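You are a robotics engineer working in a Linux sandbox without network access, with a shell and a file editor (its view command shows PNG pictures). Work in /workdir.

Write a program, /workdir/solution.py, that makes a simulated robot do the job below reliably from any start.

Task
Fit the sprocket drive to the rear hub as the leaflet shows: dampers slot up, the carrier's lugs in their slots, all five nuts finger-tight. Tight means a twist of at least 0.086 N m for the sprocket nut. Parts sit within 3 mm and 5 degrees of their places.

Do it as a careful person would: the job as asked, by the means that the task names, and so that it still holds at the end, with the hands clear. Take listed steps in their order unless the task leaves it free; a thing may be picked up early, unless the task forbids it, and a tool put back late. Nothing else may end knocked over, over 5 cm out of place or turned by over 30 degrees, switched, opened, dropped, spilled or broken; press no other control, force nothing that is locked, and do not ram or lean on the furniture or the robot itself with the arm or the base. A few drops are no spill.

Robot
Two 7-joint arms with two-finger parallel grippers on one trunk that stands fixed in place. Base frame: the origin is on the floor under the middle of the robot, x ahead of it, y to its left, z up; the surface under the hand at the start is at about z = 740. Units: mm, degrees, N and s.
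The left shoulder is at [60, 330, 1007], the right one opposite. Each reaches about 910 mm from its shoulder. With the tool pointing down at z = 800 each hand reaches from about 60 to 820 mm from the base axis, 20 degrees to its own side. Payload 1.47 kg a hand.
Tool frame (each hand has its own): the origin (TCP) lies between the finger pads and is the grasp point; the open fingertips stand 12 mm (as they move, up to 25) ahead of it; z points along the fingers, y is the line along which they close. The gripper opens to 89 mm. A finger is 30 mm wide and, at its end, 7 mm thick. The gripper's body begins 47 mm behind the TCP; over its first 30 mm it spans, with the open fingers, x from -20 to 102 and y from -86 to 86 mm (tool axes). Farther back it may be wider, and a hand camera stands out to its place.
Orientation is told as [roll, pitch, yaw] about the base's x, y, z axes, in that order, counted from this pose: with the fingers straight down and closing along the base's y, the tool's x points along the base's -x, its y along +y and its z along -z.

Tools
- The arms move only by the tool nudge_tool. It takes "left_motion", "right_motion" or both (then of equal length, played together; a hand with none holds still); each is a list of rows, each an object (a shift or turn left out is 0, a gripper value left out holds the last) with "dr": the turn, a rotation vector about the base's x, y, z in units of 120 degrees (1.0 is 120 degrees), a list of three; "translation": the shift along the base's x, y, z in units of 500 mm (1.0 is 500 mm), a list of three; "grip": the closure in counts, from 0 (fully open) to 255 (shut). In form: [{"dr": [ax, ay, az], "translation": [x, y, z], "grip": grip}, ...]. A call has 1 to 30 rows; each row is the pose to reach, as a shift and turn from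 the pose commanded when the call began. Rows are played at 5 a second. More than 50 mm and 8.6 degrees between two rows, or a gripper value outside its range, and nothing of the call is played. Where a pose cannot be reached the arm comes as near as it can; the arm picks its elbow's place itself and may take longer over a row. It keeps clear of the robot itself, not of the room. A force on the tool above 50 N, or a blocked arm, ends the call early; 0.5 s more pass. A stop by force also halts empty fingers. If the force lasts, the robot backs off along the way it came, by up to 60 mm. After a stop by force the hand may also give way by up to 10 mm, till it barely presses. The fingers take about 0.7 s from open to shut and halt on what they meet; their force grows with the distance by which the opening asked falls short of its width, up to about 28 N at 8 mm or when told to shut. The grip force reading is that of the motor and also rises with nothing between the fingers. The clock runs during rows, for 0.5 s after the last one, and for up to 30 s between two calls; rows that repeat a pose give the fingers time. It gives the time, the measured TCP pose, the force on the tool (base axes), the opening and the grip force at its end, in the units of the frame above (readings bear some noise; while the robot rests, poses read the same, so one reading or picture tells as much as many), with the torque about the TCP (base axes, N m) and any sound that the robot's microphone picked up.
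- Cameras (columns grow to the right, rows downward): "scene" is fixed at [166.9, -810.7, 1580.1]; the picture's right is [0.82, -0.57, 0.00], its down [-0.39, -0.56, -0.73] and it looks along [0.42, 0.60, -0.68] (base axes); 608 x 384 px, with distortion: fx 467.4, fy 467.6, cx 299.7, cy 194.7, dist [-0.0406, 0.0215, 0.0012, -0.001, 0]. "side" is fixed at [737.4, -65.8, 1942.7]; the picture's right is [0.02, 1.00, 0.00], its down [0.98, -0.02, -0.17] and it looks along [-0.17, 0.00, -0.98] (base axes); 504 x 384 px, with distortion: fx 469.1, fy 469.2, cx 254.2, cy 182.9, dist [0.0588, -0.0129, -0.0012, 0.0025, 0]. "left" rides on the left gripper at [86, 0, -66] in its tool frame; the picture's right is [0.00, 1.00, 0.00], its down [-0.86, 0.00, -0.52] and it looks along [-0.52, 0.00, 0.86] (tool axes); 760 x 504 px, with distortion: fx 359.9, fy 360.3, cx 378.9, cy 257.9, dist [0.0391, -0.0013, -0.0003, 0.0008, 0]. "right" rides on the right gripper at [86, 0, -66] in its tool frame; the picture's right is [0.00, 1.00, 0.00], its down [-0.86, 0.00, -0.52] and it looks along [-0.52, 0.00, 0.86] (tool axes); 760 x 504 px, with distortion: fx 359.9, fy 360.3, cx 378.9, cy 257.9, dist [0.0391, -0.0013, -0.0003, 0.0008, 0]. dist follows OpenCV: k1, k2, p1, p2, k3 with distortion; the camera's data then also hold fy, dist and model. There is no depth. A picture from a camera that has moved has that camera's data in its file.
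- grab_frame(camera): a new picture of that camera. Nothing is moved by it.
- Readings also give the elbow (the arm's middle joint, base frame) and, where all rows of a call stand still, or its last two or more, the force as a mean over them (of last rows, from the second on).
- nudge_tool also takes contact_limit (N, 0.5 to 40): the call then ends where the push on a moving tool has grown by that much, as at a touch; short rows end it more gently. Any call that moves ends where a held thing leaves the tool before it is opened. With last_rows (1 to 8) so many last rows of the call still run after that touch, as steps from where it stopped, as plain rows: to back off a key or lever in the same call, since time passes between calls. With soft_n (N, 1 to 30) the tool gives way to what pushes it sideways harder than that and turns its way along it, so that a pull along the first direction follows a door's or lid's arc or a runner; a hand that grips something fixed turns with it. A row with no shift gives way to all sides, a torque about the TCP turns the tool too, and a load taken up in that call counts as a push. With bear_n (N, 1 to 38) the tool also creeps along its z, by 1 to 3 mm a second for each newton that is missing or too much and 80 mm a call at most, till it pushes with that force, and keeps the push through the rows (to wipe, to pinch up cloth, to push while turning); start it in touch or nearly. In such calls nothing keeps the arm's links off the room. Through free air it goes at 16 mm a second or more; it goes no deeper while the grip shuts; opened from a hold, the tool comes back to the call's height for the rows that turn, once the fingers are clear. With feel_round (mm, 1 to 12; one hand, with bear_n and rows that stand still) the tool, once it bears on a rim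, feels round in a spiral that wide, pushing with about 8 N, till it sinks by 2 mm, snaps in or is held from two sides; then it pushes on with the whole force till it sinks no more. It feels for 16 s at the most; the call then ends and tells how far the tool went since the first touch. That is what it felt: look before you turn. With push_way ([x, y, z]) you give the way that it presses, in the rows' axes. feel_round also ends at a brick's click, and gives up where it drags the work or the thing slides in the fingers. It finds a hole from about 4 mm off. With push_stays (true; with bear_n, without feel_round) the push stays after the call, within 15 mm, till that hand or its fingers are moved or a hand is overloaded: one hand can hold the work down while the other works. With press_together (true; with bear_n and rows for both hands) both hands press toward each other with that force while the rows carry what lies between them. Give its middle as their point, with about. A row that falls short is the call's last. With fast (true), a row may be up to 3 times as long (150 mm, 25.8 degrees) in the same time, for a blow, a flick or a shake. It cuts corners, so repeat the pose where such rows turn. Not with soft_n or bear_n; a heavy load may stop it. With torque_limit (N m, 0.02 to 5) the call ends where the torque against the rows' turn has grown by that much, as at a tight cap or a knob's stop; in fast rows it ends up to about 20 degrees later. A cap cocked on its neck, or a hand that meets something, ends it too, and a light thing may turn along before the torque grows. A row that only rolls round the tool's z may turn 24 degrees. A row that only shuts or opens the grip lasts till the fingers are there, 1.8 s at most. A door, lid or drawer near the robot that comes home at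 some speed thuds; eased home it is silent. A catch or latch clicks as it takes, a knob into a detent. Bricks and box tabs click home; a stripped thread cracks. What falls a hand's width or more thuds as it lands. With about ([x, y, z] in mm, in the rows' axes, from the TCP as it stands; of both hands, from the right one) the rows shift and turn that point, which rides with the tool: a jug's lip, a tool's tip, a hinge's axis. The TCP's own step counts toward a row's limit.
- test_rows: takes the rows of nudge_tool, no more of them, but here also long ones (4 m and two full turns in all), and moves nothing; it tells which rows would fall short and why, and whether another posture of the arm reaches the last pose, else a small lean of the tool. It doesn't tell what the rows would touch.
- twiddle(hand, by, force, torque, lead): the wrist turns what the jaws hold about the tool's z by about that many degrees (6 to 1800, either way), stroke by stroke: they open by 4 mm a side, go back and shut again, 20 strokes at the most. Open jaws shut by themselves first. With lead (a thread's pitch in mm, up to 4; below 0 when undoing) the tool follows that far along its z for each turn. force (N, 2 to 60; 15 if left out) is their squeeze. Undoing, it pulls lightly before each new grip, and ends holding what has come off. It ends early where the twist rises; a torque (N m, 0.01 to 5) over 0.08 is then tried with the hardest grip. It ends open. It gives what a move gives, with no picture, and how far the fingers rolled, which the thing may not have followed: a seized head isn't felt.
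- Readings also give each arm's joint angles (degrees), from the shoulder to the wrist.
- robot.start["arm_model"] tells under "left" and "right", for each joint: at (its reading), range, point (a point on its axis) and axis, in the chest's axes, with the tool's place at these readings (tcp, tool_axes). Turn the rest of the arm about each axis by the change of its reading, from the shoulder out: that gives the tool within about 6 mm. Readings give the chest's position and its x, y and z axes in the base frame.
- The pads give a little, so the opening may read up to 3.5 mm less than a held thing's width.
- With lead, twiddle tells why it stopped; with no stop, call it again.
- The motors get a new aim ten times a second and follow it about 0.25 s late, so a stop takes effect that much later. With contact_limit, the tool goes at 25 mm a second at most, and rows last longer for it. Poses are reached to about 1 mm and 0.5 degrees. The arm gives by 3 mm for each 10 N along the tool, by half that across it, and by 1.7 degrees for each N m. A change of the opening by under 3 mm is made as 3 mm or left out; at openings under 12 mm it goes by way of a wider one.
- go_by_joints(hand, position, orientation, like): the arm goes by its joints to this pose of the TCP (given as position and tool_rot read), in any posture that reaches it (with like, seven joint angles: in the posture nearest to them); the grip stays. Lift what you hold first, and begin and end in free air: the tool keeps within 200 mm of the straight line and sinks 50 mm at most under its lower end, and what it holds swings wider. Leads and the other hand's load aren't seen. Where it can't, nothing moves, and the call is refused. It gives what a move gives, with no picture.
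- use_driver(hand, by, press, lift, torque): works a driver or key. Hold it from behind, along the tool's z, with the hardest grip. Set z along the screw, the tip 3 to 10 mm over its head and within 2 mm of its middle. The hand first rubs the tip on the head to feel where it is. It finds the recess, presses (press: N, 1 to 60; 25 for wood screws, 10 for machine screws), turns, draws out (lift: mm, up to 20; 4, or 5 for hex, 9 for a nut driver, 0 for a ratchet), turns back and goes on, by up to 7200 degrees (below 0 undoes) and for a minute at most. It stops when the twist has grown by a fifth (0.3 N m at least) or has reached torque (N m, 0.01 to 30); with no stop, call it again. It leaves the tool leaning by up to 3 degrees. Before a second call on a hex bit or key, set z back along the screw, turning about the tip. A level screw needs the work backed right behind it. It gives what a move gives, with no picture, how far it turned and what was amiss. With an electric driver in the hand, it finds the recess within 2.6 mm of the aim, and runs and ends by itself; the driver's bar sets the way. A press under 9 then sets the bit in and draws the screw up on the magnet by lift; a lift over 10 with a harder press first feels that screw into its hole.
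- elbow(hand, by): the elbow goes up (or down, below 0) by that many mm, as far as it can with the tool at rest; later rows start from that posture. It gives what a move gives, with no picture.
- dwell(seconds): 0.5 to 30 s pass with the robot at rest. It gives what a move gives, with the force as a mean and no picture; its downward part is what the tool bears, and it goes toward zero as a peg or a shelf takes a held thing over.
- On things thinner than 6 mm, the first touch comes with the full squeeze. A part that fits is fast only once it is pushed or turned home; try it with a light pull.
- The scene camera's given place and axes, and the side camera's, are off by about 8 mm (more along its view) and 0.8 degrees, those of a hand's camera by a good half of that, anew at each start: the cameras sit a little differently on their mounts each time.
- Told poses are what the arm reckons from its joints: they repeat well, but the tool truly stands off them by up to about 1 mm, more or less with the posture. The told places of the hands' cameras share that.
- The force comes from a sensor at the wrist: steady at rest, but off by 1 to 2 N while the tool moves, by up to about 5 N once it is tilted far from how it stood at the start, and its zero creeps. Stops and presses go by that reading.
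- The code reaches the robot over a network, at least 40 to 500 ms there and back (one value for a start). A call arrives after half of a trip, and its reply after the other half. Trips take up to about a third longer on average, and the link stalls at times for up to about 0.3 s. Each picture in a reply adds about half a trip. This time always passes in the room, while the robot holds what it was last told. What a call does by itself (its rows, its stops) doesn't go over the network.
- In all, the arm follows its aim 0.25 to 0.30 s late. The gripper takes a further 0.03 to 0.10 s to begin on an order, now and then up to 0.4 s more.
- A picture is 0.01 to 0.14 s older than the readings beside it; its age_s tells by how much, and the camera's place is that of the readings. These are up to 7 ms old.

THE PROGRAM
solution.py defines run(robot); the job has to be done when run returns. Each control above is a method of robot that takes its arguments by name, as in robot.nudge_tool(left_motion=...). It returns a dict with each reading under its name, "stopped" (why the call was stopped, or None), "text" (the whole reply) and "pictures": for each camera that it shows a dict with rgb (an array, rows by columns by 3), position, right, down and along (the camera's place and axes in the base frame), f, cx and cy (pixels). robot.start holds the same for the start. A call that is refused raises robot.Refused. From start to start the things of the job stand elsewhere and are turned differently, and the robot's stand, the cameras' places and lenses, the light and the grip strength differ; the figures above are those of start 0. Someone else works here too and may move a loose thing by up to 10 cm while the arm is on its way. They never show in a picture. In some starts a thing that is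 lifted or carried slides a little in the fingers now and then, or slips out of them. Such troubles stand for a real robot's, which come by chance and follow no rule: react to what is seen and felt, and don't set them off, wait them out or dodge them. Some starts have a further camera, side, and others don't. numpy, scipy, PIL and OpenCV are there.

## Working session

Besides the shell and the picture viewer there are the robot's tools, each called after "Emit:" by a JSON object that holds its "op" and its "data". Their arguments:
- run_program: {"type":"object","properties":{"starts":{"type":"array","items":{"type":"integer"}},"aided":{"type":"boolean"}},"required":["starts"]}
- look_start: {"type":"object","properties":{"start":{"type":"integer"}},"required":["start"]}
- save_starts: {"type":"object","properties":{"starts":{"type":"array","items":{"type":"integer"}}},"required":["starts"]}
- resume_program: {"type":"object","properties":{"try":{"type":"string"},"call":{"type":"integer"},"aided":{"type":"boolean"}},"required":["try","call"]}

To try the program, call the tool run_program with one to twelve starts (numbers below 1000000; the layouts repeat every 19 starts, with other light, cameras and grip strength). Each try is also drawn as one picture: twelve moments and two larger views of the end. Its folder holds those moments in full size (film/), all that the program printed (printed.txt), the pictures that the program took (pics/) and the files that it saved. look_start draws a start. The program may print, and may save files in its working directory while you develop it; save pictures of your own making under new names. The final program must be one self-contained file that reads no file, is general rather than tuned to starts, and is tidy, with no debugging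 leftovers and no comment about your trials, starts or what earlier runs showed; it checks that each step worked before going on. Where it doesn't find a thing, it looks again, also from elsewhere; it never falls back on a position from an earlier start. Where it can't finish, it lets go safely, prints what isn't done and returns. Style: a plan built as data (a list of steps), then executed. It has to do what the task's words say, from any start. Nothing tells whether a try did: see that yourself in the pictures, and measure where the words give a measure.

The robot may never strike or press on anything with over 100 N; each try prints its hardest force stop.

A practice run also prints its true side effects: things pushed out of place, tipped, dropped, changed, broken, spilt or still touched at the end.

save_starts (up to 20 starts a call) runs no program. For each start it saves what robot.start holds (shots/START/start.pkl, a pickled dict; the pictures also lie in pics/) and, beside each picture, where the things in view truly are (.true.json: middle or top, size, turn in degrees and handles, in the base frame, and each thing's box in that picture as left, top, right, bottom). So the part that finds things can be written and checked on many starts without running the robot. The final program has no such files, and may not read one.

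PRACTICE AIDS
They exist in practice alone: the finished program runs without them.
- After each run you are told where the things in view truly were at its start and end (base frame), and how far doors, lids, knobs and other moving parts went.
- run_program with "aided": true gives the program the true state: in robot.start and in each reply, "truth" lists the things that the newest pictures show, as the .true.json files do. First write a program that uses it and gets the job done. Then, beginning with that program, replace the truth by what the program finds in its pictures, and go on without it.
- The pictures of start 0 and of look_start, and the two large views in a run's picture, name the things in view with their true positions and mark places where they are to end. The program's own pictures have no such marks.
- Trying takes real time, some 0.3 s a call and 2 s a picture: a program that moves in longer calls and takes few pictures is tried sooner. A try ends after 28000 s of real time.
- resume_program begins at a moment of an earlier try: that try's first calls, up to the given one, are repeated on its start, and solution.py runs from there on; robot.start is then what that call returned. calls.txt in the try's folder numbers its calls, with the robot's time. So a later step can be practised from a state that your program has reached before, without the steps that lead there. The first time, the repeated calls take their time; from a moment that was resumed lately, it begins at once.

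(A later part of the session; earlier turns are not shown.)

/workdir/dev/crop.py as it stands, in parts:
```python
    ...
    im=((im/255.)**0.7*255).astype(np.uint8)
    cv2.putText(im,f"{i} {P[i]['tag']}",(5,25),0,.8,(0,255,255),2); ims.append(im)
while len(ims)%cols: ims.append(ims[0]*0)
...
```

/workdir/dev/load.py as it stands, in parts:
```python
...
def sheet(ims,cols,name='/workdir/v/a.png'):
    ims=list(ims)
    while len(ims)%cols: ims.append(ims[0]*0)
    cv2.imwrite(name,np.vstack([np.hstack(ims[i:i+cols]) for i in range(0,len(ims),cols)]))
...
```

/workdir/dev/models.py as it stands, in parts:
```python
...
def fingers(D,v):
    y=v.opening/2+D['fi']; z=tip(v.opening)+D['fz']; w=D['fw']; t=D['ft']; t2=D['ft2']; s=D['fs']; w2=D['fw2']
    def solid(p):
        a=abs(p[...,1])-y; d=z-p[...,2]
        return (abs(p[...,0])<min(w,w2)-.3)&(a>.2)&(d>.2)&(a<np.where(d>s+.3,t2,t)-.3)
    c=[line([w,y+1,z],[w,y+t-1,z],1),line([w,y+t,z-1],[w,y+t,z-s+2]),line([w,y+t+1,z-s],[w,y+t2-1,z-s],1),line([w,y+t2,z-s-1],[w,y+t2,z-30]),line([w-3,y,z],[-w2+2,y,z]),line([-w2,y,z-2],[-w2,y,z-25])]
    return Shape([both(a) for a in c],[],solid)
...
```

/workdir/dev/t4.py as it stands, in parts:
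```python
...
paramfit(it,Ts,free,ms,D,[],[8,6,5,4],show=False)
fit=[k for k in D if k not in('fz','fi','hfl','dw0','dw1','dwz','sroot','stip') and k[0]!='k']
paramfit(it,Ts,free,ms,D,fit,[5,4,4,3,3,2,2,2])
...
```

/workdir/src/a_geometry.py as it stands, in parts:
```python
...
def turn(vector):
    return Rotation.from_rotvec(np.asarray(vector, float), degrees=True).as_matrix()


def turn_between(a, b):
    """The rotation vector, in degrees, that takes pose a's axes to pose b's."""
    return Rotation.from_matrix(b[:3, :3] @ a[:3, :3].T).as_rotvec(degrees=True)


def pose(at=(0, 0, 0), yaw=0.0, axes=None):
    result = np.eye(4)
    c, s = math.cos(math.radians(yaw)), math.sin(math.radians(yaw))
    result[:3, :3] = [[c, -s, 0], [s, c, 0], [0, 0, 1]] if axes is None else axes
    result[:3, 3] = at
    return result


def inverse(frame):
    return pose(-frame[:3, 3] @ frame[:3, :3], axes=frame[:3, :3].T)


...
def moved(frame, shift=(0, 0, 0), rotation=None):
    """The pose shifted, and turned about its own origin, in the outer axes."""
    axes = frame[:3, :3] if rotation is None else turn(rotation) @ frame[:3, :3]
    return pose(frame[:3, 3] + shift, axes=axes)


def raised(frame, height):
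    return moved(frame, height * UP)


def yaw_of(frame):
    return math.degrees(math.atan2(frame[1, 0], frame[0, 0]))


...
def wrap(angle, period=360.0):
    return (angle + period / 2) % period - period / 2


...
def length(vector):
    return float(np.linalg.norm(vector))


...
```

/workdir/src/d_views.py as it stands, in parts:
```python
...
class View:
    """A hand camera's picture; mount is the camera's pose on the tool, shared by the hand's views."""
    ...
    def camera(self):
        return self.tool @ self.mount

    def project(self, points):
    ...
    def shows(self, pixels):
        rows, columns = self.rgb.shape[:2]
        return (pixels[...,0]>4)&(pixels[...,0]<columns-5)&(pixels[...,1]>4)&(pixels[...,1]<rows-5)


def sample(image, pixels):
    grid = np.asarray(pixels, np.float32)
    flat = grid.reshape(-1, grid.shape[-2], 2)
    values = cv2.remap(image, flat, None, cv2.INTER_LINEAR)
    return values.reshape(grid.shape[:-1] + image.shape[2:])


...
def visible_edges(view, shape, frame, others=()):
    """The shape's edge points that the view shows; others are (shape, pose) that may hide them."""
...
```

View /workdir/v/a.png

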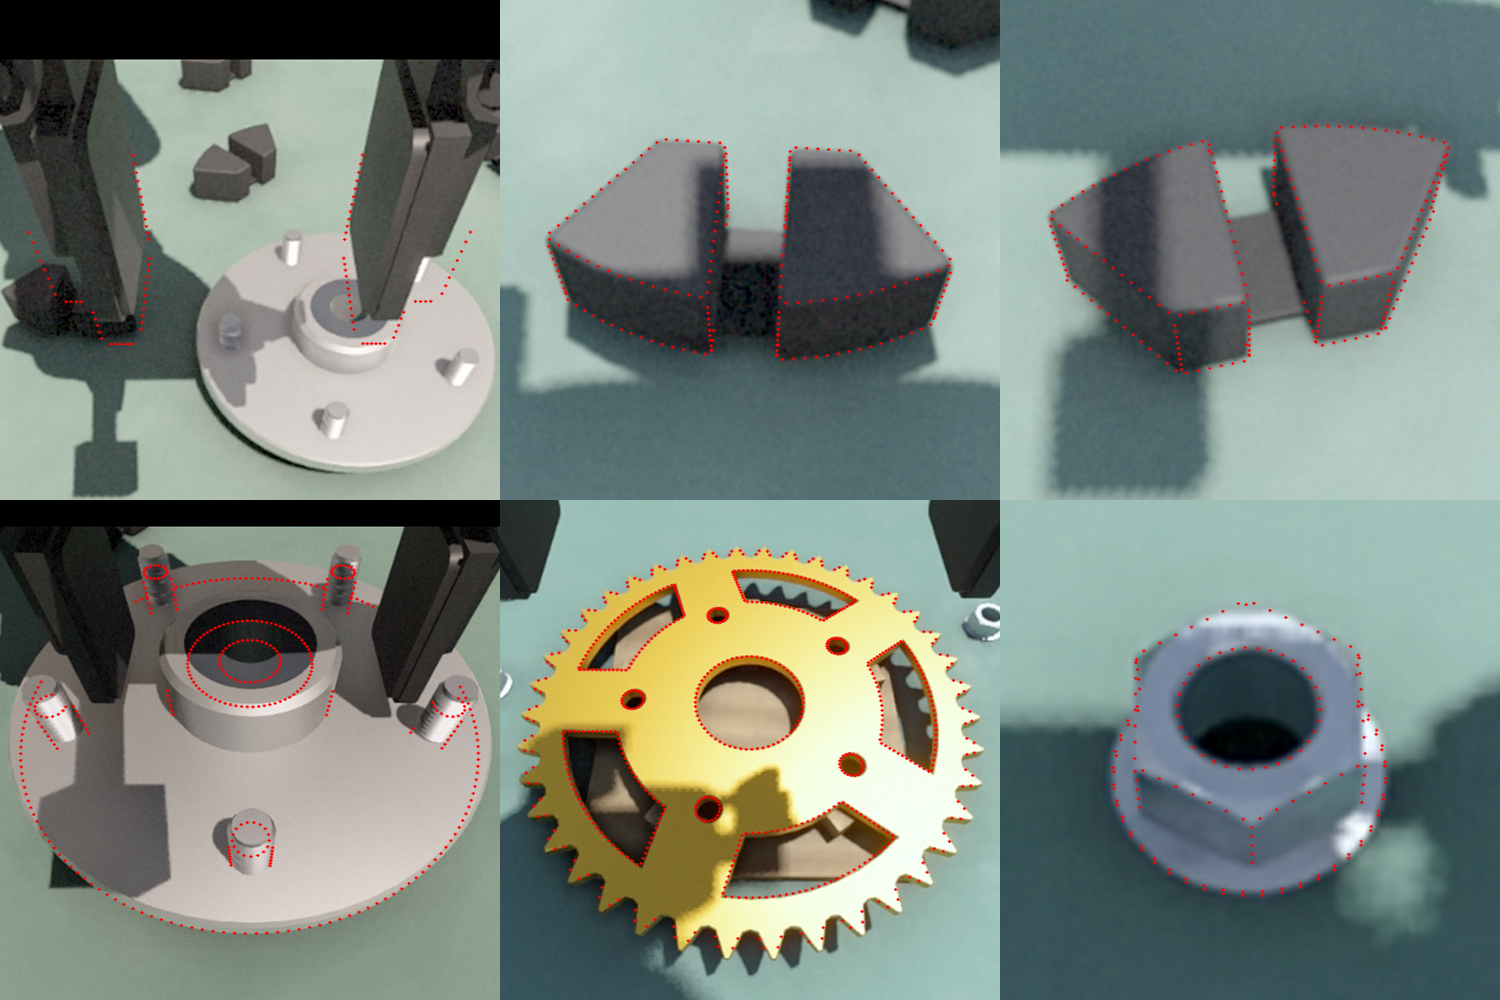

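```bash
cd /workdir; cat >> src/d_views.py <<'E'
def grid(*spans):
    """All combinations of offsets; each span is (half width, step)."""
    axes = [np.arange(-half, half + step / 2, step) for half, step in spans]
    return np.stack(np.meshgrid(*axes, indexing="ij"), -1).reshape(-1, len(spans))


def search(shape, frame, views, shifts, yaws=(0.0,), others=(), width=1.5):
    """The shifted and turned pose whose edges best lie on those of the pictures."""
    scores = np.zeros((len(yaws), len(shifts)))
    for view in views:
        image = np.log(cv2.GaussianBlur(view.smooth, (0, 0), 0.6 * width) + 15)
        for row, yaw in zip(scores, yaws):
            edges = visible_edges(view, shape, moved(frame, rotation=yaw * frame[:3, 2]), others)
            if len(edges.index) > 8:
                pixels = view.project(edges.points + shifts[:, None])
                step = sample(image, pixels + width * edges.normals) - sample(image, pixels - width * edges.normals)
                step = np.linalg.norm(step, axis=2) * view.shows(pixels)
                row += (step / (step + 0.25)).mean(axis=1)
    turn_index, shift_index = np.unravel_index(scores.argmax(), scores.shape)
    return moved(frame, shifts[shift_index], yaws[turn_index] * frame[:3, 2])


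E
cd dev; cat >> models.py <<'E'
def coarse_mount(v):
    T=search(fingers(D,v),v.tool,[v],grid((7,1),(7,1),(15,1.5))@v.camera[:3,:3].T,width=2.5)
    v.mount[:]=inverse(T)@v.camera
E
sed -i 's/^paramfit(fi,{},{},ms,D,\[\],.*/for v in (V[0],V[6],W[6],W[15]): coarse_mount(v)\nparamfit(fi,{},{},ms,D,[],[6,4,4])/' t4.py; sed -i "s/^sheet.*/sheet([draw(V[17],fingers(D,V[17]),V[17].tool,size=500,gamma=.5),draw(V[30],carrier(D,0),Ts['c'],fmask(V[30]),size=500),draw(V[7],hub(D,0),Ts['hl'],size=500)],3)\npickle.dump((D,M,M0,Ts),open('m4.pkl','wb'))/; s/('fz','fi','hfl'/('fi','hfl'/" t4.py; time python3 t4.py
```

```text
mount [ 1.59 -3.82  6.39 -0.1  -0.06  0.11]
mount [-0.61  1.13  3.85  0.02  0.1   0.37]
mount [ 0.97 -3.92 -6.59 -0.03 -0.21 -0.29]
mount [-0.07  0.36  6.73 -0.08  0.03  0.15]
res [0.24, 0.29, 0.4, 0.29, 0.38, 0.68, 0.41, 0.3, 0.43, 0.49, 0.41, 0.24, 0.35, 0.3, 0.27, 0.28]
{}
hr [449.78   0.21 854.39] 91.07 tilt 0.0
hl [450.07   0.85 854.4 ] 91.12 tilt 0.0
c [467.99 278.85 739.64] 78.87 tilt 0.0
h0 [ 599.88 -149.65  855.13] 90.38 tilt 0.0
c0 [624.58  76.29 739.72] -126.1 tilt 0.0
d0 [446.03 241.86 739.83] 113.08 tilt 0.0
s0 [ 608.06 -430.6   757.68] -90.43 tilt 0.0
n0 [ 416.99 -266.52  739.96] 61.41 tilt 0.0
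s [ 488.23 -212.11  757.93] -85.66 tilt 0.0
mount [ 1.72 -3.77  4.62 -0.08 -0.12  0.1 ]
mount [-1.1   1.06  2.02  0.05  0.32  0.32]
mount [ 1.1  -4.01 -8.41 -0.12 -0.33 -0.4 ]
mount [-0.14  0.84  4.68  0.2   0.11  0.25]
res [0.28, 0.23, 0.19, 0.16, 0.2, 0.73, 0.38, 0.36, 0.47, 0.27, 0.34, 0.3, 0.38, 0.27, 0.32, 0.33, 0.42, 0.39, 0.39, 0.42, 0.52, 0.39, 0.32, 0.36, 0.45, 0.33, 0.24, 0.33, 0.61, 0.42, 0.87, 0.42, 0.65, 0.46, 0.37, 0.22, 0.25, 0.32, 0.26, 0.88, 0.33, 0.31, 0.29, 0.47, 1.63, 0.45, 0.23, 0.19, 0.24, 0.23, 0.16, 0.23, 0.21]
{'fw': 15.29, 'fw2': 14.03, 'ft': 7.58, 'ft2': 12.92, 'fs': 12.66, 'fz': -1.48, 'hro': 71.72, 'hri': 66.1, 'hb': 28.97, 'hbz': -0.28, 'hw': 2.32, 'hwz': -1.24, 'hf': 87.89, 'hfz': -26.13, 'ha': 8.3, 'hat': 5.51, 'haz': 48.09, 'dx0': 30.46, 'dy0': 17.58, 'ds': 5.89, 'dR': 62.91, 'dA': 32.81, 'dh': 20.36, 'dg': 0.32, 'cR': 70.79, 'cz': 23.32, 'cb': 24.89, 'cbt': 22.53, 'ctop': 41.25, 'cbr': 17.85, 'cbo': 8.78, 'cp': 54.94, 'cs': 4.88, 'cst': 3.92, 'csz': 40.67, 'sc': 25.44, 'si': 61.89, 'so': 85.59, 'sw': 16.79, 'sp': 54.83, 'sh': 5.11, 'sa': 2.89, 'sb': 1.04, 'nf': 10.89, 'nfz': 0.73, 'nh': 9.91, 'nz': 10.16, 'ni': 5.4}
real	0m6.174s
user	0m8.012s
sys	0m0.548s
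```

View /workdir/v/a.png

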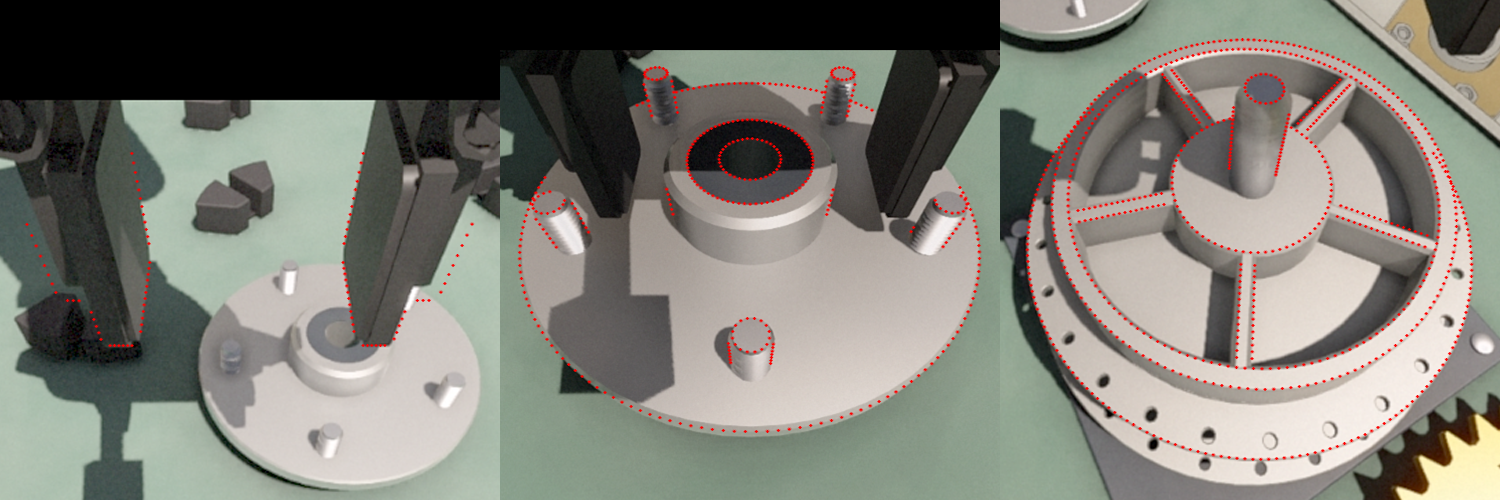

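```bash
cd /workdir
cat > src/f_arms.py <<'E'
# ---------------------------------------------------------------- arms

FINGERS_DOWN = np.diag([-1.0, 1.0, -1.0])
WIDE_OPEN = 89.0


def tip_length(opening):
    """How far the fingertips stand ahead of the TCP; they swing on 55 mm links."""
    return math.sqrt(55.0 ** 2 - (opening / 2 - 9.5) ** 2) - 30.4


def hand_pose(at, yaw, lean=(0, 0, 0)):
    return pose(at, axes=turn(lean) @ turn(yaw * UP) @ FINGERS_DOWN)


def yaw_and_lean(tool):
    axis = np.cross(UP, -tool[:3, 2])
    lean = axis / max(length(axis), 1e-9) * math.degrees(math.atan2(length(axis), -tool[2, 2]))
    return yaw_of(turn(-lean) @ tool[:3, :3] @ FINGERS_DOWN), lean


class Setback(Exception):
    """A step did not go as planned."""


class Arm:
    """One arm: its readings, its commanded pose, its moves and its camera."""

    def __init__(self, robot, name, readings):
        self.robot, self.name, self.readings = robot, name, readings
        self.side = 1 if name == "left" else -1
        self.shoulder = np.array(readings["chest position"]) + [60.0, 330.0 * self.side, 0.0]
        self.aim = self.tool
        self.mount = pose([86.5, 0, -65.5], axes=turn([0, -31.1, 0]) @ turn([0, 0, 90]))

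    def read(self, what):
        return np.array(self.readings[f"{self.name}_{what}"], float)

    @property
    def tool(self):
        axes = Rotation.from_euler("xyz", self.read("tool_rot"), degrees=True).as_matrix()
        return pose(self.read("position"), axes=axes @ FINGERS_DOWN)

    @property
    def opening(self):
        return float(self.read("opening"))

    def call(self, control, **arguments):
        reply = getattr(self.robot, control)(**arguments)
        self.readings.update(reply)
        return reply

    def look(self):
        picture = self.robot.grab_frame(camera=self.name)["pictures"][self.name]
        return View(picture, self.mount, self.tool, self.opening)

    def heading(self, point):
        way = point[:2] - self.shoulder[:2]
        return math.degrees(math.atan2(way[1], way[0]))

    def spin(self, tool, near=160.0):
        """The tool's yaw against the line from the shoulder: about the last joint's angle plus 180."""
        return near + wrap(self.side * (yaw_and_lean(tool)[0] - self.heading(tool[:3, 3])) - near)

    def way(self, goals, step=40.0, swing=8.0):
        """Poses from the commanded one through the goals, turning the way that the wrist allows."""
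        def state(tool, spin):
            return np.r_[tool[:3, 3], self.heading(tool[:3, 3]) + self.side * spin, yaw_and_lean(tool)[1]]

        spin = self.spin(self.aim, self.read("joint angles")[6] + 160)
        here, poses = state(self.aim, spin), []
        for goal in goals:
            close = self.spin(goal, spin)
            spin = close if abs(close - spin) < 20 else self.spin(goal)
            change = state(goal, spin) - here
            count = max(1, math.ceil(max(length(change[:3]) / step, length(change[3:]) / swing)))
            for k in range(1, count + 1):
                at = here + change * k / count
                poses.append(hand_pose(at[:3], at[3], at[4:]))
            here = here + change
        return poses

    def rows(self, poses):
        return [{"translation": ((p[:3, 3] - self.aim[:3, 3]) / 500).tolist(),
                 "dr": (turn_between(self.aim, p) / 120).tolist()} for p in poses]

    def play(self, poses, opening=None, **options):
        """Plays the poses as rows; true if the robot stopped them early."""
        while poses:
            count = next((i for i, p in enumerate(poses[:30]) if length(turn_between(self.aim, p)) > 170), 30)
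            batch, poses = poses[:count], poses[count:]
            rows = self.rows(batch)
            if opening is not None:
                rows[0]["grip"] = int(np.clip(round((WIDE_OPEN - opening) / 0.3515), 0, 255)) if opening else 255
            reply = self.call("nudge_tool", **{f"{self.name}_motion": rows}, **options)
            self.aim = batch[-1]
            if reply["stopped"] or "bear_n" in options or not self.is_at(self.aim):
                self.aim = self.tool
                return True
        return False

    def is_at(self, goal):
        return length(self.tool[:3, 3] - goal[:3, 3]) < 4 and length(turn_between(self.tool, goal)) < 2.5

    def grip(self, opening):
        self.play([self.aim], opening)
        return self.opening


E
cat > dev/logwrap.py <<'E'

import pickle, time as _time
class Logged:
    def __init__(s,r):
        s.r=r; s.start=r.start; s.Refused=r.Refused; s.last=dict(r.start); s.pics=[]; s.n=0; s.t0=_time.time()
    def __getattr__(s,name):
        def f(**k):
            s.n+=1
            r=getattr(s.r,name)(**k)
            if name=='grab_frame':
                h=k['camera']; p=dict(r['pictures'][h]); p['hand']=h; p['tag']='c%d'%s.n; p['call']=s.n; p['truth']=r.get('truth')
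                p['state']={a:b for a,b in s.last.items() if a not in('pictures','text','arm_model','truth')}
                p['sum']=int(p.pop('rgb').astype(int).sum()); s.pics.append(p); print('  #%d pic %d %s'%(s.n,len(s.pics)-1,h))
            elif name=='test_rows':
                if 'every row' not in r['text']: print('  #%d test'%s.n,r['text'][:160])
            else:
                s.last.update(r); h=k.get('hand') or ('left' if 'left_motion' in k else 'right' if 'right_motion' in k else s.h); s.h=h
                extra=[l for l in r['text'].split('\n') if not l.startswith(('left','right','chest','time'))]
                o={a:b for a,b in k.items() if 'motion' not in a and a!='hand'}
                print('  #%d'%s.n,h[0],name[:5],o or '','t',r['time'],r[h+'_position'],r[h+'_tool_rot'],'F',r[h+'_force'],'M',r[h+'_moment'],'o',r[h+'_opening'],r[h+'_finger_force'],'j',int(r[h+'_joint angles'][6]),' | '.join(extra).replace('the force on the tool changed by as much as was asked; the commanded pose now lies on the row\'s line, as far along as the tool got','touch'))
            return r
        return f
_run=run
def run(robot):
    L=Logged(robot)
    try: _run(L)
    finally:
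        pickle.dump(L.pics,open('meta.pkl','wb')); print('real',round(_time.time()-L.t0)); print('.'*3000)
E
sed -i "s/; print('.'\*3000)/; print(' '*2500)/" dev/logwrap.py
cat >> dev/load.py <<'E'
def loadrun(run):
    d=glob.glob(f'/workdir/runs/{run}*')[0]
    P=pickle.load(open(d+'/meta.pkl','rb'))
    fs=sorted(f for f in glob.glob(d+'/pics/*.png') if not os.path.basename(f).startswith('000_'))
    fs=fs[len(fs)-len(P):]
    class Lazy(dict):
        def __missing__(s,k):
            if k!='rgb': raise KeyError(k)
            im=cv2.imread(s['file'])[:,:,::-1].copy(); assert int(im.astype(int).sum())==s['sum'],s['file']; return im
    return [Lazy(p,file=f) for p,f in zip(P,fs)]
E
cat > dev/pics.py <<'E'
from load import *
import sys
# pics.py run scale cols idx...
P=loadrun(sys.argv[1]); sc=float(sys.argv[2]); ims=[]
for i in map(int,sys.argv[4:]):
    im=P[i]['rgb'][:,:,::-1]
    im=im[::-1,::-1] if P[i]['hand'] in HANDS else cv2.resize(im,(760,504))
    im=cv2.resize(((im/255.)**.7*255).astype(np.uint8),None,fx=sc,fy=sc,interpolation=cv2.INTER_AREA); cv2.putText(im,f"{i} {P[i]['tag']}",(5,20),0,.6,(0,255,255),2); ims.append(im)
sheet(ims,int(sys.argv[3]))
E
cat > dev/e3.py <<'E'
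def run(robot):
    R=dict(robot.start); L=Arm(robot,'left',R); A=Arm(robot,'right',R)
    def go(a,*g,step=40,opening=None,**k):
        w=a.way(g,step); return a.play(w+([w[-1]]*2 if not k else []),opening,**k)
    def best(a,part,place,grasps):
        return min(grasps,key=lambda g:max(abs(a.spin(part@g)-150),abs(a.spin(place@g)-150)))
    def at(T,z): T=T.copy(); T[2,3]=z; return T
    go(A,hand_pose([330,-500,1050],-120))
    H=pose([450.07,.85,854.5],91.1)
    for k,(x,y,yaw) in enumerate([(330,311,-97),(602,445,-159),(319,138,-37),(418,429,135),(405,556,135)]):
        print('damper',k)
        part=pose([x-.7,y+.8,740],yaw); place=H@pose(yaw=36+72*k)@pose([47.4,0,-22])
        g=best(L,part,place,[hand_pose([0,0,22-7+tip_length(32)],s) for s in(90,-90)])
        go(L,at(part@g,980),raised(part@g,40),opening=50); L.look()
        go(L,part@g,step=10); L.grip(0); go(L,raised(part@g,40),step=15); L.look()
        go(L,at(part@g,980),at(place@g,980),raised(place@g,27)); L.look()
        go(L,raised(place@g,6),step=2,contact_limit=4); L.look()
        go(L,raised(L.aim,3)); L.grip(38); L.look(); go(L,raised(place@g,80)); L.look(); go(L,at(L.aim,980))
    L.grip(89)
    for y in (100,200): go(L,hand_pose([450,0,950],y)); L.look()
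    print('carrier')
    part=pose([468,278.85,740],78.87); place=H@pose([0,0,-15],36)
    g=hand_pose([0,0,27+tip_length(50)],0)
    go(L,at(L.aim,1000),at(part@g,1000),raised(part@g,40),opening=66); L.look()
    go(L,part@g,step=10); L.grip(0); go(L,raised(part@g,40),step=15); L.look()
    go(L,at(part@g,1000),at(place@g,1000),raised(place@g,53)); L.look()
    go(L,raised(place@g,-6),step=3,contact_limit=8); L.look()
    L.grip(62); go(L,raised(place@g,80)); L.look()
    go(L,at(L.aim,1050),hand_pose([330,500,1050],120))
    print('sprocket')
    for y in (-20,-120): go(A,hand_pose([450,0,1000],y),hand_pose([450,0,960],y)); A.look()
    part=pose([488.2,-212.1,758],-85.66)
    g=hand_pose([93.7,0,-4+tip_length(20)],-90)
    go(A,at(part@g,1000),raised(part@g,40),opening=30); A.look()
    go(A,part@g,step=4,contact_limit=4); A.grip(0); A.look(); go(A,raised(part@g,30),step=4); A.look()
    A.call('dwell',seconds=5); A.look()
    go(A,raised(part@g,170),step=15); A.look(); robot.grab_frame(camera='scene')
E
cat > mk.sh <<'E'
#!/bin/sh
# mk.sh [extra files]: builds solution.py with the logging wrapper
cd /workdir; cat src/*.py "$@" dev/logwrap.py > solution.py; python3 -m py_compile solution.py; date
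E
chmod +x mk.sh; ./mk.sh dev/e3.py
```

```text
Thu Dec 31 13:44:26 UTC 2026
```

Emit:
{"op": "run_program", "data": {"starts": [4], "aided": true}}

```text
start 4: the program ran to its end; ended at 185 s after 118 calls; force stops 0; side effects: hub sprocket is still touched; picture: runs/004_start4/film.png
truly, at the start (base frame, mm): rubber damper middle [330.0, 311.0, 751.0], turned -97.0 degrees; rubber damper middle [602.0, 445.0, 751.0], turned -159.0 degrees; rubber damper middle [319.0, 138.0, 751.0], turned -37.0 degrees; rubber damper middle [418.0, 429.0, 751.0], turned 135.0 degrees; rubber damper middle [405.0, 556.0, 751.0], turned 135.0 degrees; sprocket carrier middle [469.0, 278.0, 760.0], turned 79.0 degrees; rear sprocket middle [488.0, -213.0, 761.0], turned -86.0 degrees; axle collar middle [278.0, 23.0, 748.0], turned -149.0 degrees; sprocket nut middle [464.0, -374.0, 746.0], turned -154.0 degrees; sprocket nut middle [318.0, -153.0, 746.0], turned 7.0 degrees; sprocket nut middle [332.0, -349.0, 746.0], turned 78.0 degrees; sprocket nut middle [297.0, -413.0, 746.0], turned 131.0 degrees; sprocket nut middle [358.0, -404.0, 746.0], turned -90.0 degrees
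truly, at the end (base frame, mm): rubber damper middle [421.0, 38.0, 860.0], turned 127.0 degrees; rubber damper middle [405.0, -15.0, 862.0], turned -163.0 degrees; rubber damper middle [450.0, -48.0, 863.0], turned -89.0 degrees; rubber damper middle [494.0, -15.0, 861.0], turned -17.0 degrees; rubber damper middle [478.0, 38.0, 863.0], turned 55.0 degrees; sprocket carrier middle [450.0, 0.0, 878.0], turned 127.0 degrees; rear sprocket middle [488.0, -213.0, 927.0], turned -85.0 degrees; axle collar middle [278.0, 23.0, 748.0], turned -149.0 degrees; sprocket nut middle [464.0, -374.0, 746.0], turned -154.0 degrees; sprocket nut middle [318.0, -153.0, 746.0], turned 7.0 degrees; sprocket nut middle [332.0, -349.0, 746.0], turned 78.0 degrees; sprocket nut middle [297.0, -413.0, 746.0], turned 131.0 degrees; sprocket nut middle [358.0, -404.0, 746.0], turned -90.0 degrees; sprocket rest middle [488.0, -213.0, 749.0], turned -86.0 degrees; leaflet middle [745.0, 14.0, 873.0], turned -88.0 degrees
```

```bash
cd /workdir; grep -v pic runs/004_start4/printed.txt | sed 's/nudge//; s/  */ /g' | awk '/damper 1/{f=1} /carrier/{f=0} !f || /contact/' | cut -c1-170; cd dev; python3 pics.py 004 .65 3 1 2 3 5 31 35 40 42 43
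```

```text
 #1 r t 4.1 [329.7, -499.7, 1050.0] [0.2, 0.2, -120.2] F [0.0, 0.1, -0.1] M [-0.01, 0.0, 0.0] o 88.7 0.1 j -70 
damper 0
 #2 l t 8.9 [330.8, 304.3, 985.5] [0.2, -0.1, 165.2] F [0.1, 0.0, 0.4] M [-0.01, 0.02, -0.01] o 50.0 0.0 j -4 
 #3 l t 11.1 [328.5, 312.5, 819.4] [0.2, 0.1, 172.9] F [0.0, 0.2, 0.2] M [-0.02, 0.01, -0.01] o 50.0 0.0 j 1 
 #5 l t 13.1 [329.0, 312.1, 779.3] [0.1, 0.1, 172.9] F [0.0, 0.0, 0.1] M [0.0, 0.01, 0.01] o 50.0 0.0 j 0 
 #6 l t 14.1 [328.9, 312.0, 779.3] [0.2, 0.1, 172.9] F [0.1, 0.0, 0.3] M [0.0, 0.01, 0.01] o 31.9 27.7 j 0 
 #7 l t 15.8 [329.3, 312.3, 819.7] [0.2, 0.1, 172.9] F [0.1, 0.0, -0.3] M [-0.01, 0.02, 0.0] o 31.9 27.5 j 0 
 #9 l t 22.0 [421.3, 39.0, 899.0] [-0.1, 0.2, 37.4] F [0.2, 0.3, -0.3] M [-0.04, 0.04, 0.0] o 31.9 27.7 j -104 
 #11 l {'contact_limit': 4} t 23.9 [421.5, 39.1, 892.2] [0.0, 0.1, 37.4] F [0.2, 0.6, 0.0] M [0.03, 0.0, -0.01] o 31.5 28.3 j -104 stopped in row 6 (left hand): touch
 #13 l t 25.3 [421.5, 39.0, 895.4] [-0.1, 0.2, 37.4] F [0.0, 0.0, -0.2] M [0.0, 0.01, -0.01] o 31.5 28.4 j -104 
 #14 l t 26.3 [421.5, 39.0, 895.4] [-0.1, 0.2, 36.9] F [0.1, -0.1, 0.0] M [0.01, 0.02, -0.01] o 38.0 0.0 j -105 
 #16 l t 27.9 [421.7, 38.5, 952.0] [-0.1, 0.2, 36.9] F [0.1, 0.0, 0.0] M [0.0, 0.02, 0.01] o 38.0 0.1 j -104 
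 #18 l t 29.3 [421.0, 38.8, 979.9] [-0.1, 0.2, 36.9] F [0.0, 0.0, 0.0] M [-0.01, 0.01, 0.0] o 38.0 0.0 j -104 
 #27 l {'contact_limit': 4} t 45.9 [405.5, -15.2, 890.5] [0.2, -0.1, 108.9] F [0.5, 0.0, -0.2] M [-0.07, 0.0, 0.02] o 31.5 28.5 j -27 stopped in row 7 (left hand): touch
 #43 l {'contact_limit': 4} t 67.3 [450.6, -46.4, 890.6] [-0.3, -0.1, 1.1] F [0.0, 0.1, 0.8] M [0.0, 0.07, 0.05] o 31.5 28.1 j -139 stopped in row 6 (left hand): touch
 #60 l {'contact_limit': 4} t 95.0 [495.7, -11.7, 889.6] [0.1, 0.0, 73.3] F [0.9, 1.7, -1.7] M [0.04, 0.03, 0.03] o 31.5 27.7 j -71 stopped in row 7 (left hand): touch
 #76 l {'contact_limit': 4} t 118.7 [476.9, 39.2, 891.7] [0.0, 0.1, 144.9] F [0.2, 0.6, 0.4] M [-0.01, 0.06, 0.07] o 31.5 28.0 j -1 stopped in row 7 (left hand): touch
carrier
 #89 l t 137.6 [467.8, 278.9, 829.1] [0.0, -0.1, 78.9] F [0.3, 0.3, -0.2] M [-0.03, 0.06, 0.01] o 65.9 0.1 j -95 
 #91 l t 139.5 [468.3, 278.9, 789.3] [0.0, -0.1, 78.9] F [0.3, 0.2, -0.1] M [-0.03, 0.04, 0.01] o 65.9 0.1 j -99 
 #92 l t 141.3 [468.2, 278.9, 789.3] [-0.1, -0.2, 78.9] F [0.2, 0.0, -0.1] M [0.0, -0.21, -0.01] o 50.0 28.4 j -99 
 #93 l t 142.9 [467.8, 278.4, 829.1] [0.0, -0.1, 78.9] F [0.4, 0.3, -5.4] M [-0.05, 0.07, 0.01] o 50.0 28.1 j -94 
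 #95 l t 146.9 [450.3, 0.4, 942.1] [-0.1, 0.2, 127.0] F [0.5, 0.2, -5.4] M [-0.03, 0.06, 0.01] o 50.0 28.0 j -13 
 #97 l {'contact_limit': 8} t 150.3 [450.1, 0.7, 911.1] [0.0, 0.2, 126.9] F [0.6, -0.2, -5.1] M [-0.05, 0.09, -0.01] o 50.0 27.2 j -14 stopped in row 13 (left hand): touc
 #99 l t 151.5 [450.2, 0.6, 911.3] [0.0, 0.2, 126.9] F [0.3, 0.1, 0.0] M [-0.01, 0.04, 0.0] o 62.3 0.1 j -14 
 #100 l t 153.0 [449.9, 0.3, 968.6] [0.0, -0.1, 127.4] F [0.3, 0.1, -0.2] M [0.01, 0.05, 0.01] o 62.3 0.1 j -13 
 #102 l t 157.3 [330.0, 500.2, 1049.8] [0.2, -0.1, 120.0] F [0.4, 0.1, -0.2] M [0.01, 0.07, 0.01] o 62.3 0.1 j -64 
sprocket
 #103 r t 161.2 [449.8, 0.1, 960.3] [0.0, 0.2, -20.3] F [-0.1, -0.1, -0.1] M [0.01, -0.02, -0.01] o 88.7 0.0 j -121 
 #105 r t 165.2 [449.7, 0.2, 960.4] [0.2, 0.1, -120.2] F [0.0, -0.1, 0.0] M [0.02, -0.01, -0.01] o 88.7 0.0 j -21 
 #107 r t 168.9 [494.9, -305.4, 819.0] [0.3, 0.2, -175.8] F [-0.1, -0.2, 0.0] M [0.02, -0.01, -0.01] o 30.0 0.0 j -7 
 #109 r {'contact_limit': 4} t 171.7 [495.2, -305.3, 778.7] [0.3, 0.2, -175.7] F [0.3, -0.2, -0.3] M [0.04, 0.02, -0.01] o 30.0 0.0 j -12 
 #110 r t 172.8 [494.8, -305.3, 778.2] [0.3, 0.2, -175.8] F [0.2, -0.4, -0.3] M [-0.05, -0.1, 0.0] o 21.3 28.2 j -12 
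 #112 r t 175.5 [495.3, -305.3, 808.9] [0.5, 0.0, -175.7] F [-0.2, 0.0, -4.4] M [-0.39, -0.07, -0.01] o 21.3 28.8 j -8 
 #114 r dwell {'seconds': 5} t 181.3 [495.3, -305.3, 808.8] [0.5, 0.0, -175.6] F [-0.2, 0.0, -4.5] M [-0.39, -0.07, 0.0] o 21.3 27.9 j -8 
 #116 r t 184.5 [495.0, -305.6, 948.8] [0.1, 0.0, -175.6] F [0.0, -0.1, -4.3] M [-0.37, -0.03, -0.01] o 21.3 27.4 j 2 
real 176
 
```

View /workdir/v/a.png

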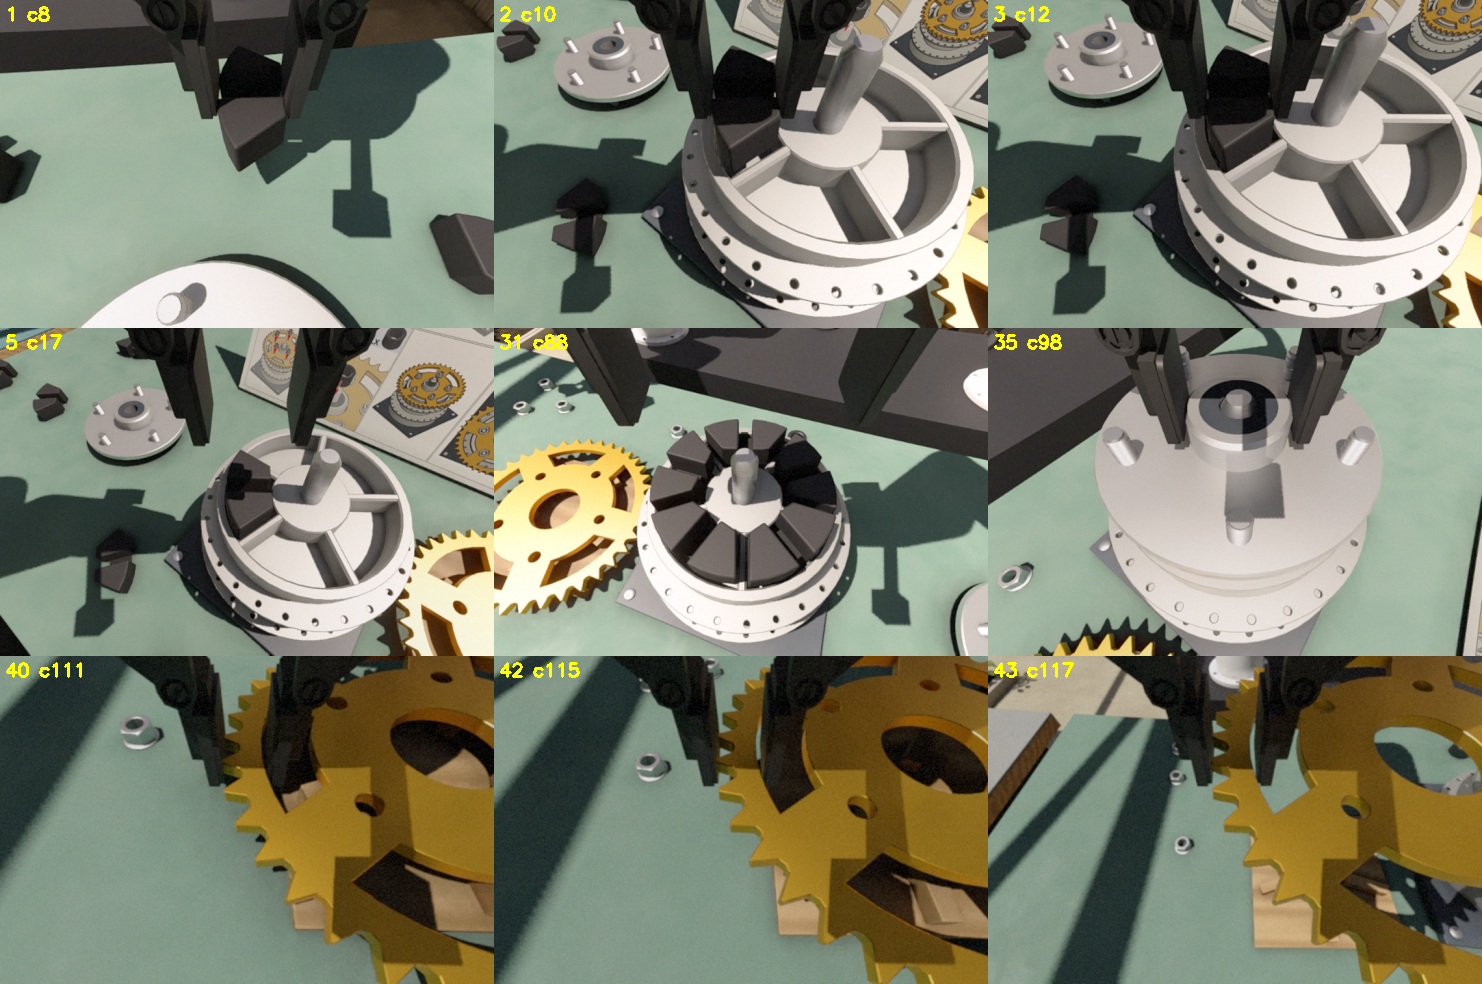

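```bash
cd /workdir; python3 - <<'E'
s=open('src/f_arms.py').read()
s=s.replace('''"bear_n" in options or not self.is_at(self.aim):''','''"bear_n" in options:''')
open('src/f_arms.py','w').write(s)
s=open('dev/e3.py').read()
a=s.index("        go(L,raised(place@g,6),step=2"); b=s.index("    L.grip(89)")
s=s[:a]+'''        if k==0:
            for z in range(20,6,-2):
                go(L,raised(place@g,z))
                if L.read('force')[2]>25: break
        else: go(L,raised(place@g,9),step=2,contact_limit=(0,10,15,20,20)[k])
        L.look()
        L.grip(38); go(L,raised(L.aim,15)); L.grip(12)
        press=place@g; press[2,3]=854.5+24.5
        if k==0:
            for z in range(16,-10,-2):
                go(L,raised(press,z))
                if L.read('force')[2]>30: break
        elif k<3: go(L,raised(press,-15),step=3,contact_limit=30)
        else:
            go(L,raised(press,16)); L.play([L.aim]*12,bear_n=30)
        go(L,raised(place@g,50)); L.look(); go(L,at(L.aim,980))
'''+s[b:]
s=s.replace("go(L,raised(place@g,-6),step=3,contact_limit=8); L.look()","go(L,raised(place@g,-6),step=3,contact_limit=8); L.look(); go(L,raised(place@g,-16),step=3,contact_limit=25); L.look()")
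s=s.replace("[47.4,0,-22]","[47.6,0,-22]")
open('dev/e3.py','w').write(s)
E
./mk.sh dev/e3.py
```

```text
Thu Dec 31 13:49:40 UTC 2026
```

Emit:
{"op": "run_program", "data": {"starts": [4], "aided": true}}

```text
start 4: the program ran to its end; ended at 233 s after 145 calls; force stops 0; side effects: hub sprocket is still touched; picture: runs/005_start4/film.png
truly, at the start (base frame, mm): rubber damper middle [330.0, 311.0, 751.0], turned -97.0 degrees; rubber damper middle [602.0, 445.0, 751.0], turned -159.0 degrees; rubber damper middle [319.0, 138.0, 751.0], turned -37.0 degrees; rubber damper middle [418.0, 429.0, 751.0], turned 135.0 degrees; rubber damper middle [405.0, 556.0, 751.0], turned 135.0 degrees; sprocket carrier middle [469.0, 278.0, 760.0], turned 79.0 degrees; rear sprocket middle [488.0, -213.0, 761.0], turned -86.0 degrees; axle collar middle [278.0, 23.0, 748.0], turned -149.0 degrees; sprocket nut middle [464.0, -374.0, 746.0], turned -154.0 degrees; sprocket nut middle [318.0, -153.0, 746.0], turned 7.0 degrees; sprocket nut middle [332.0, -349.0, 746.0], turned 78.0 degrees; sprocket nut middle [297.0, -413.0, 746.0], turned 131.0 degrees; sprocket nut middle [358.0, -404.0, 746.0], turned -90.0 degrees
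truly, at the end (base frame, mm): rubber damper middle [422.0, 38.0, 844.0], turned 126.0 degrees; rubber damper middle [594.0, 524.0, 751.0], turned -154.0 degrees; rubber damper middle [451.0, -48.0, 858.0], turned -89.0 degrees; rubber damper middle [495.0, -16.0, 844.0], turned -17.0 degrees; rubber damper middle [479.0, 38.0, 853.0], turned 54.0 degrees; sprocket carrier middle [450.0, 0.0, 871.0], turned 126.0 degrees; rear sprocket middle [488.0, -213.0, 927.0], turned -86.0 degrees; axle collar middle [278.0, 23.0, 748.0], turned -149.0 degrees; sprocket nut middle [464.0, -374.0, 746.0], turned -154.0 degrees; sprocket nut middle [318.0, -153.0, 746.0], turned 7.0 degrees; sprocket nut middle [332.0, -349.0, 746.0], turned 78.0 degrees; sprocket nut middle [297.0, -413.0, 746.0], turned 131.0 degrees; sprocket nut middle [358.0, -404.0, 746.0], turned -90.0 degrees; sprocket rest middle [488.0, -213.0, 749.0], turned -86.0 degrees; leaflet middle [745.0, 14.0, 873.0], turned -88.0 degrees
```

```bash
cd /workdir; cat > lg.sh <<'E'
#!/bin/sh
grep -v ' pic ' /workdir/runs/$1*/printed.txt | sed -E "s/nudge//; s/ t [0-9.]+//; s/ j -?[0-9]+//; s/, /,/g; s/'contact_limit': /cl/; s/stopped in row ([0-9]+) \((left|right) hand\):/@\1/; s/  */ /g"
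E
chmod +x lg.sh; ./lg.sh 005 | awk '/damper 1/{f=1} /carrier/{f=0} /sprocket/{f=1} !f || /cl|bear/' | sed -E 's/\] \[[^]]*\] F/] F/' | tail -n +8 | cut -c1-250
```

```text
 #9 l [421.4,38.8,898.8] F [-0.1,0.1,-0.1] M [-0.03,-0.01,0.0] o 31.5 27.1 
 #11 l [421.4,39.6,892.1] F [0.4,1.0,1.2] M [0.02,0.03,-0.02] o 31.5 27.3 
 #12 l [421.2,39.7,892.0] F [0.6,2.8,3.8] M [0.04,0.12,-0.07] o 31.5 26.5 
 #13 l [422.2,39.8,890.3] F [0.6,3.5,5.3] M [0.06,0.16,-0.12] o 31.5 26.8 
 #14 l [422.5,39.8,890.1] F [-0.9,4.7,9.5] M [0.1,0.23,-0.15] o 31.5 27.2 
 #15 l [422.6,39.8,890.0] F [-0.6,6.2,11.1] M [0.14,0.24,-0.2] o 31.5 26.8 
 #16 l [423.3,39.9,888.9] F [-0.2,6.5,10.4] M [0.15,0.11,-0.14] o 31.5 26.5 
 #17 l [423.2,39.9,887.0] F [0.0,4.7,11.9] M [0.26,0.08,-0.13] o 31.5 26.5 
 #19 l [423.1,39.8,886.9] F [0.0,-0.1,0.0] M [0.01,0.0,0.01] o 38.0 0.1 
 #20 l [421.3,38.9,894.9] F [0.0,-0.1,-0.1] M [0.01,0.01,-0.01] o 38.0 0.1 
 #21 l [421.4,38.9,894.9] F [0.0,0.0,0.0] M [0.0,0.0,-0.01] o 12.7 0.1 
 #22 l [421.4,38.9,894.9] F [0.0,0.0,-0.1] M [0.0,0.01,0.0] o 12.7 0.0 
 #23 l [421.5,38.4,894.3] F [-0.3,0.5,2.4] M [-0.05,0.05,-0.02] o 12.7 0.0 
 #24 l [421.6,38.2,894.2] F [-0.4,0.2,4.7] M [0.0,0.05,-0.03] o 12.3 0.0 
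 #25 l [421.9,37.9,894.2] F [-0.9,0.8,8.0] M [0.05,0.14,-0.05] o 13.1 0.2 
 #26 l [422.2,37.6,893.9] F [-2.5,2.2,11.5] M [0.14,0.18,-0.07] o 13.1 1.6 
 #27 l [422.6,37.3,891.4] F [-1.7,0.6,10.5] M [0.07,0.03,0.01] o 13.1 0.2 
 #28 l [422.5,37.7,888.2] F [-0.9,0.4,8.3] M [0.02,0.06,0.02] o 11.6 0.0 
 #29 l [422.2,37.4,887.5] F [-1.3,-0.1,10.3] M [0.01,0.05,0.02] o 12.0 0.0 
 #30 l [422.2,37.2,885.8] F [-1.9,0.9,11.3] M [0.06,0.05,0.03] o 12.0 0.1 
 #31 l [422.1,37.2,883.9] F [-3.0,0.3,12.3] M [0.04,0.07,0.04] o 12.0 0.0 
 #32 l [421.8,37.3,882.3] F [-2.8,1.4,12.9] M [0.11,0.02,0.03] o 12.3 0.8 
 #33 l [421.9,37.4,881.2] F [-3.9,0.9,13.7] M [0.07,0.08,0.02] o 12.3 1.0 
 #34 l [422.5,37.2,878.9] F [-3.3,1.0,14.3] M [0.07,0.16,0.0] o 12.0 0.1 
 #35 l [421.1,39.1,921.6] F [0.1,0.2,-0.2] M [-0.03,0.02,0.01] o 12.0 0.0 
 #37 l [420.8,38.6,980.2] F [0.1,0.0,-0.1] M [0.02,0.02,0.0] o 12.0 0.1 
 #46 l {cl10} [405.0,-14.7,880.5] F [0.1,0.0,0.0] M [-0.01,0.0,0.01] o 0.0 18.9 
 #51 l {cl30} [405.5,-14.7,872.2] F [-4.3,4.8,14.5] M [0.01,0.2,-0.09] o 13.1 0.4 
 #63 l {cl15} [451.1,-47.5,888.2] F [-2.7,2.3,10.3] M [0.01,0.09,-0.03] o 31.5 27.6 
 #68 l {cl30} [452.5,-47.0,894.6] F [-0.4,1.5,2.0] M [-0.04,0.01,0.01] o 22.4 0.0 @9 touch
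 #81 l {cl20} [495.5,-12.5,884.7] F [-0.1,1.9,7.1] M [-0.05,0.03,-0.04] o 31.5 28.2 
 #87 l {'bear_n': 30} [495.8,-14.6,878.6] F [-10.1,7.7,31.3] M [0.34,0.44,0.0] o 13.7 5.2 
 #99 l {cl20} [478.5,39.1,888.1] F [-3.3,2.3,11.2] M [0.01,-0.02,0.02] o 31.9 28.8 
 #105 l {'bear_n': 30} [479.2,40.7,888.3] F [-10.4,10.1,29.7] M [0.21,0.21,0.13] o 13.1 2.7 
carrier
 #114 l [465.4,278.6,811.3] F [0.2,0.2,0.1] M [-0.02,0.04,0.01] o 65.9 0.1 
 #116 l [470.4,277.9,781.9] F [-1.5,1.2,21.9] M [-0.23,0.25,-0.06] o 69.9 9.0 
 #117 l [468.4,278.3,786.6] F [-12.0,2.6,37.7] M [-0.2,0.74,0.01] o 50.0 27.9 
 #118 l [465.4,278.2,811.0] F [0.3,0.4,-5.3] M [-0.05,0.06,0.01] o 50.0 27.3 
 #120 l [450.3,0.0,924.5] F [4.3,0.6,-4.0] M [-0.05,-0.07,0.0] o 50.0 27.7 
 #122 l {cl8} [450.1,-0.4,912.7] F [4.7,-0.3,-5.0] M [-0.03,-0.16,-0.02] o 50.0 27.5 @7 touch
 #124 l {cl25} [451.1,-0.8,909.6] F [1.2,1.1,-2.3] M [-0.04,0.05,0.0] o 50.0 27.4 @8 touch
 #126 l [451.2,-0.9,909.8] F [0.3,0.4,0.3] M [-0.07,0.04,0.0] o 62.3 0.0 
 #127 l [450.2,0.7,969.0] F [0.3,0.4,0.0] M [-0.04,0.05,0.01] o 62.3 0.1 
 #129 l [329.7,500.1,1050.3] F [0.3,0.3,0.1] M [-0.04,0.04,0.01] o 62.3 0.1 
 #136 r {cl4} [495.5,-305.6,778.9] F [0.2,-0.2,-0.1] M [0.03,0.02,-0.01] o 30.0 0.0 
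```

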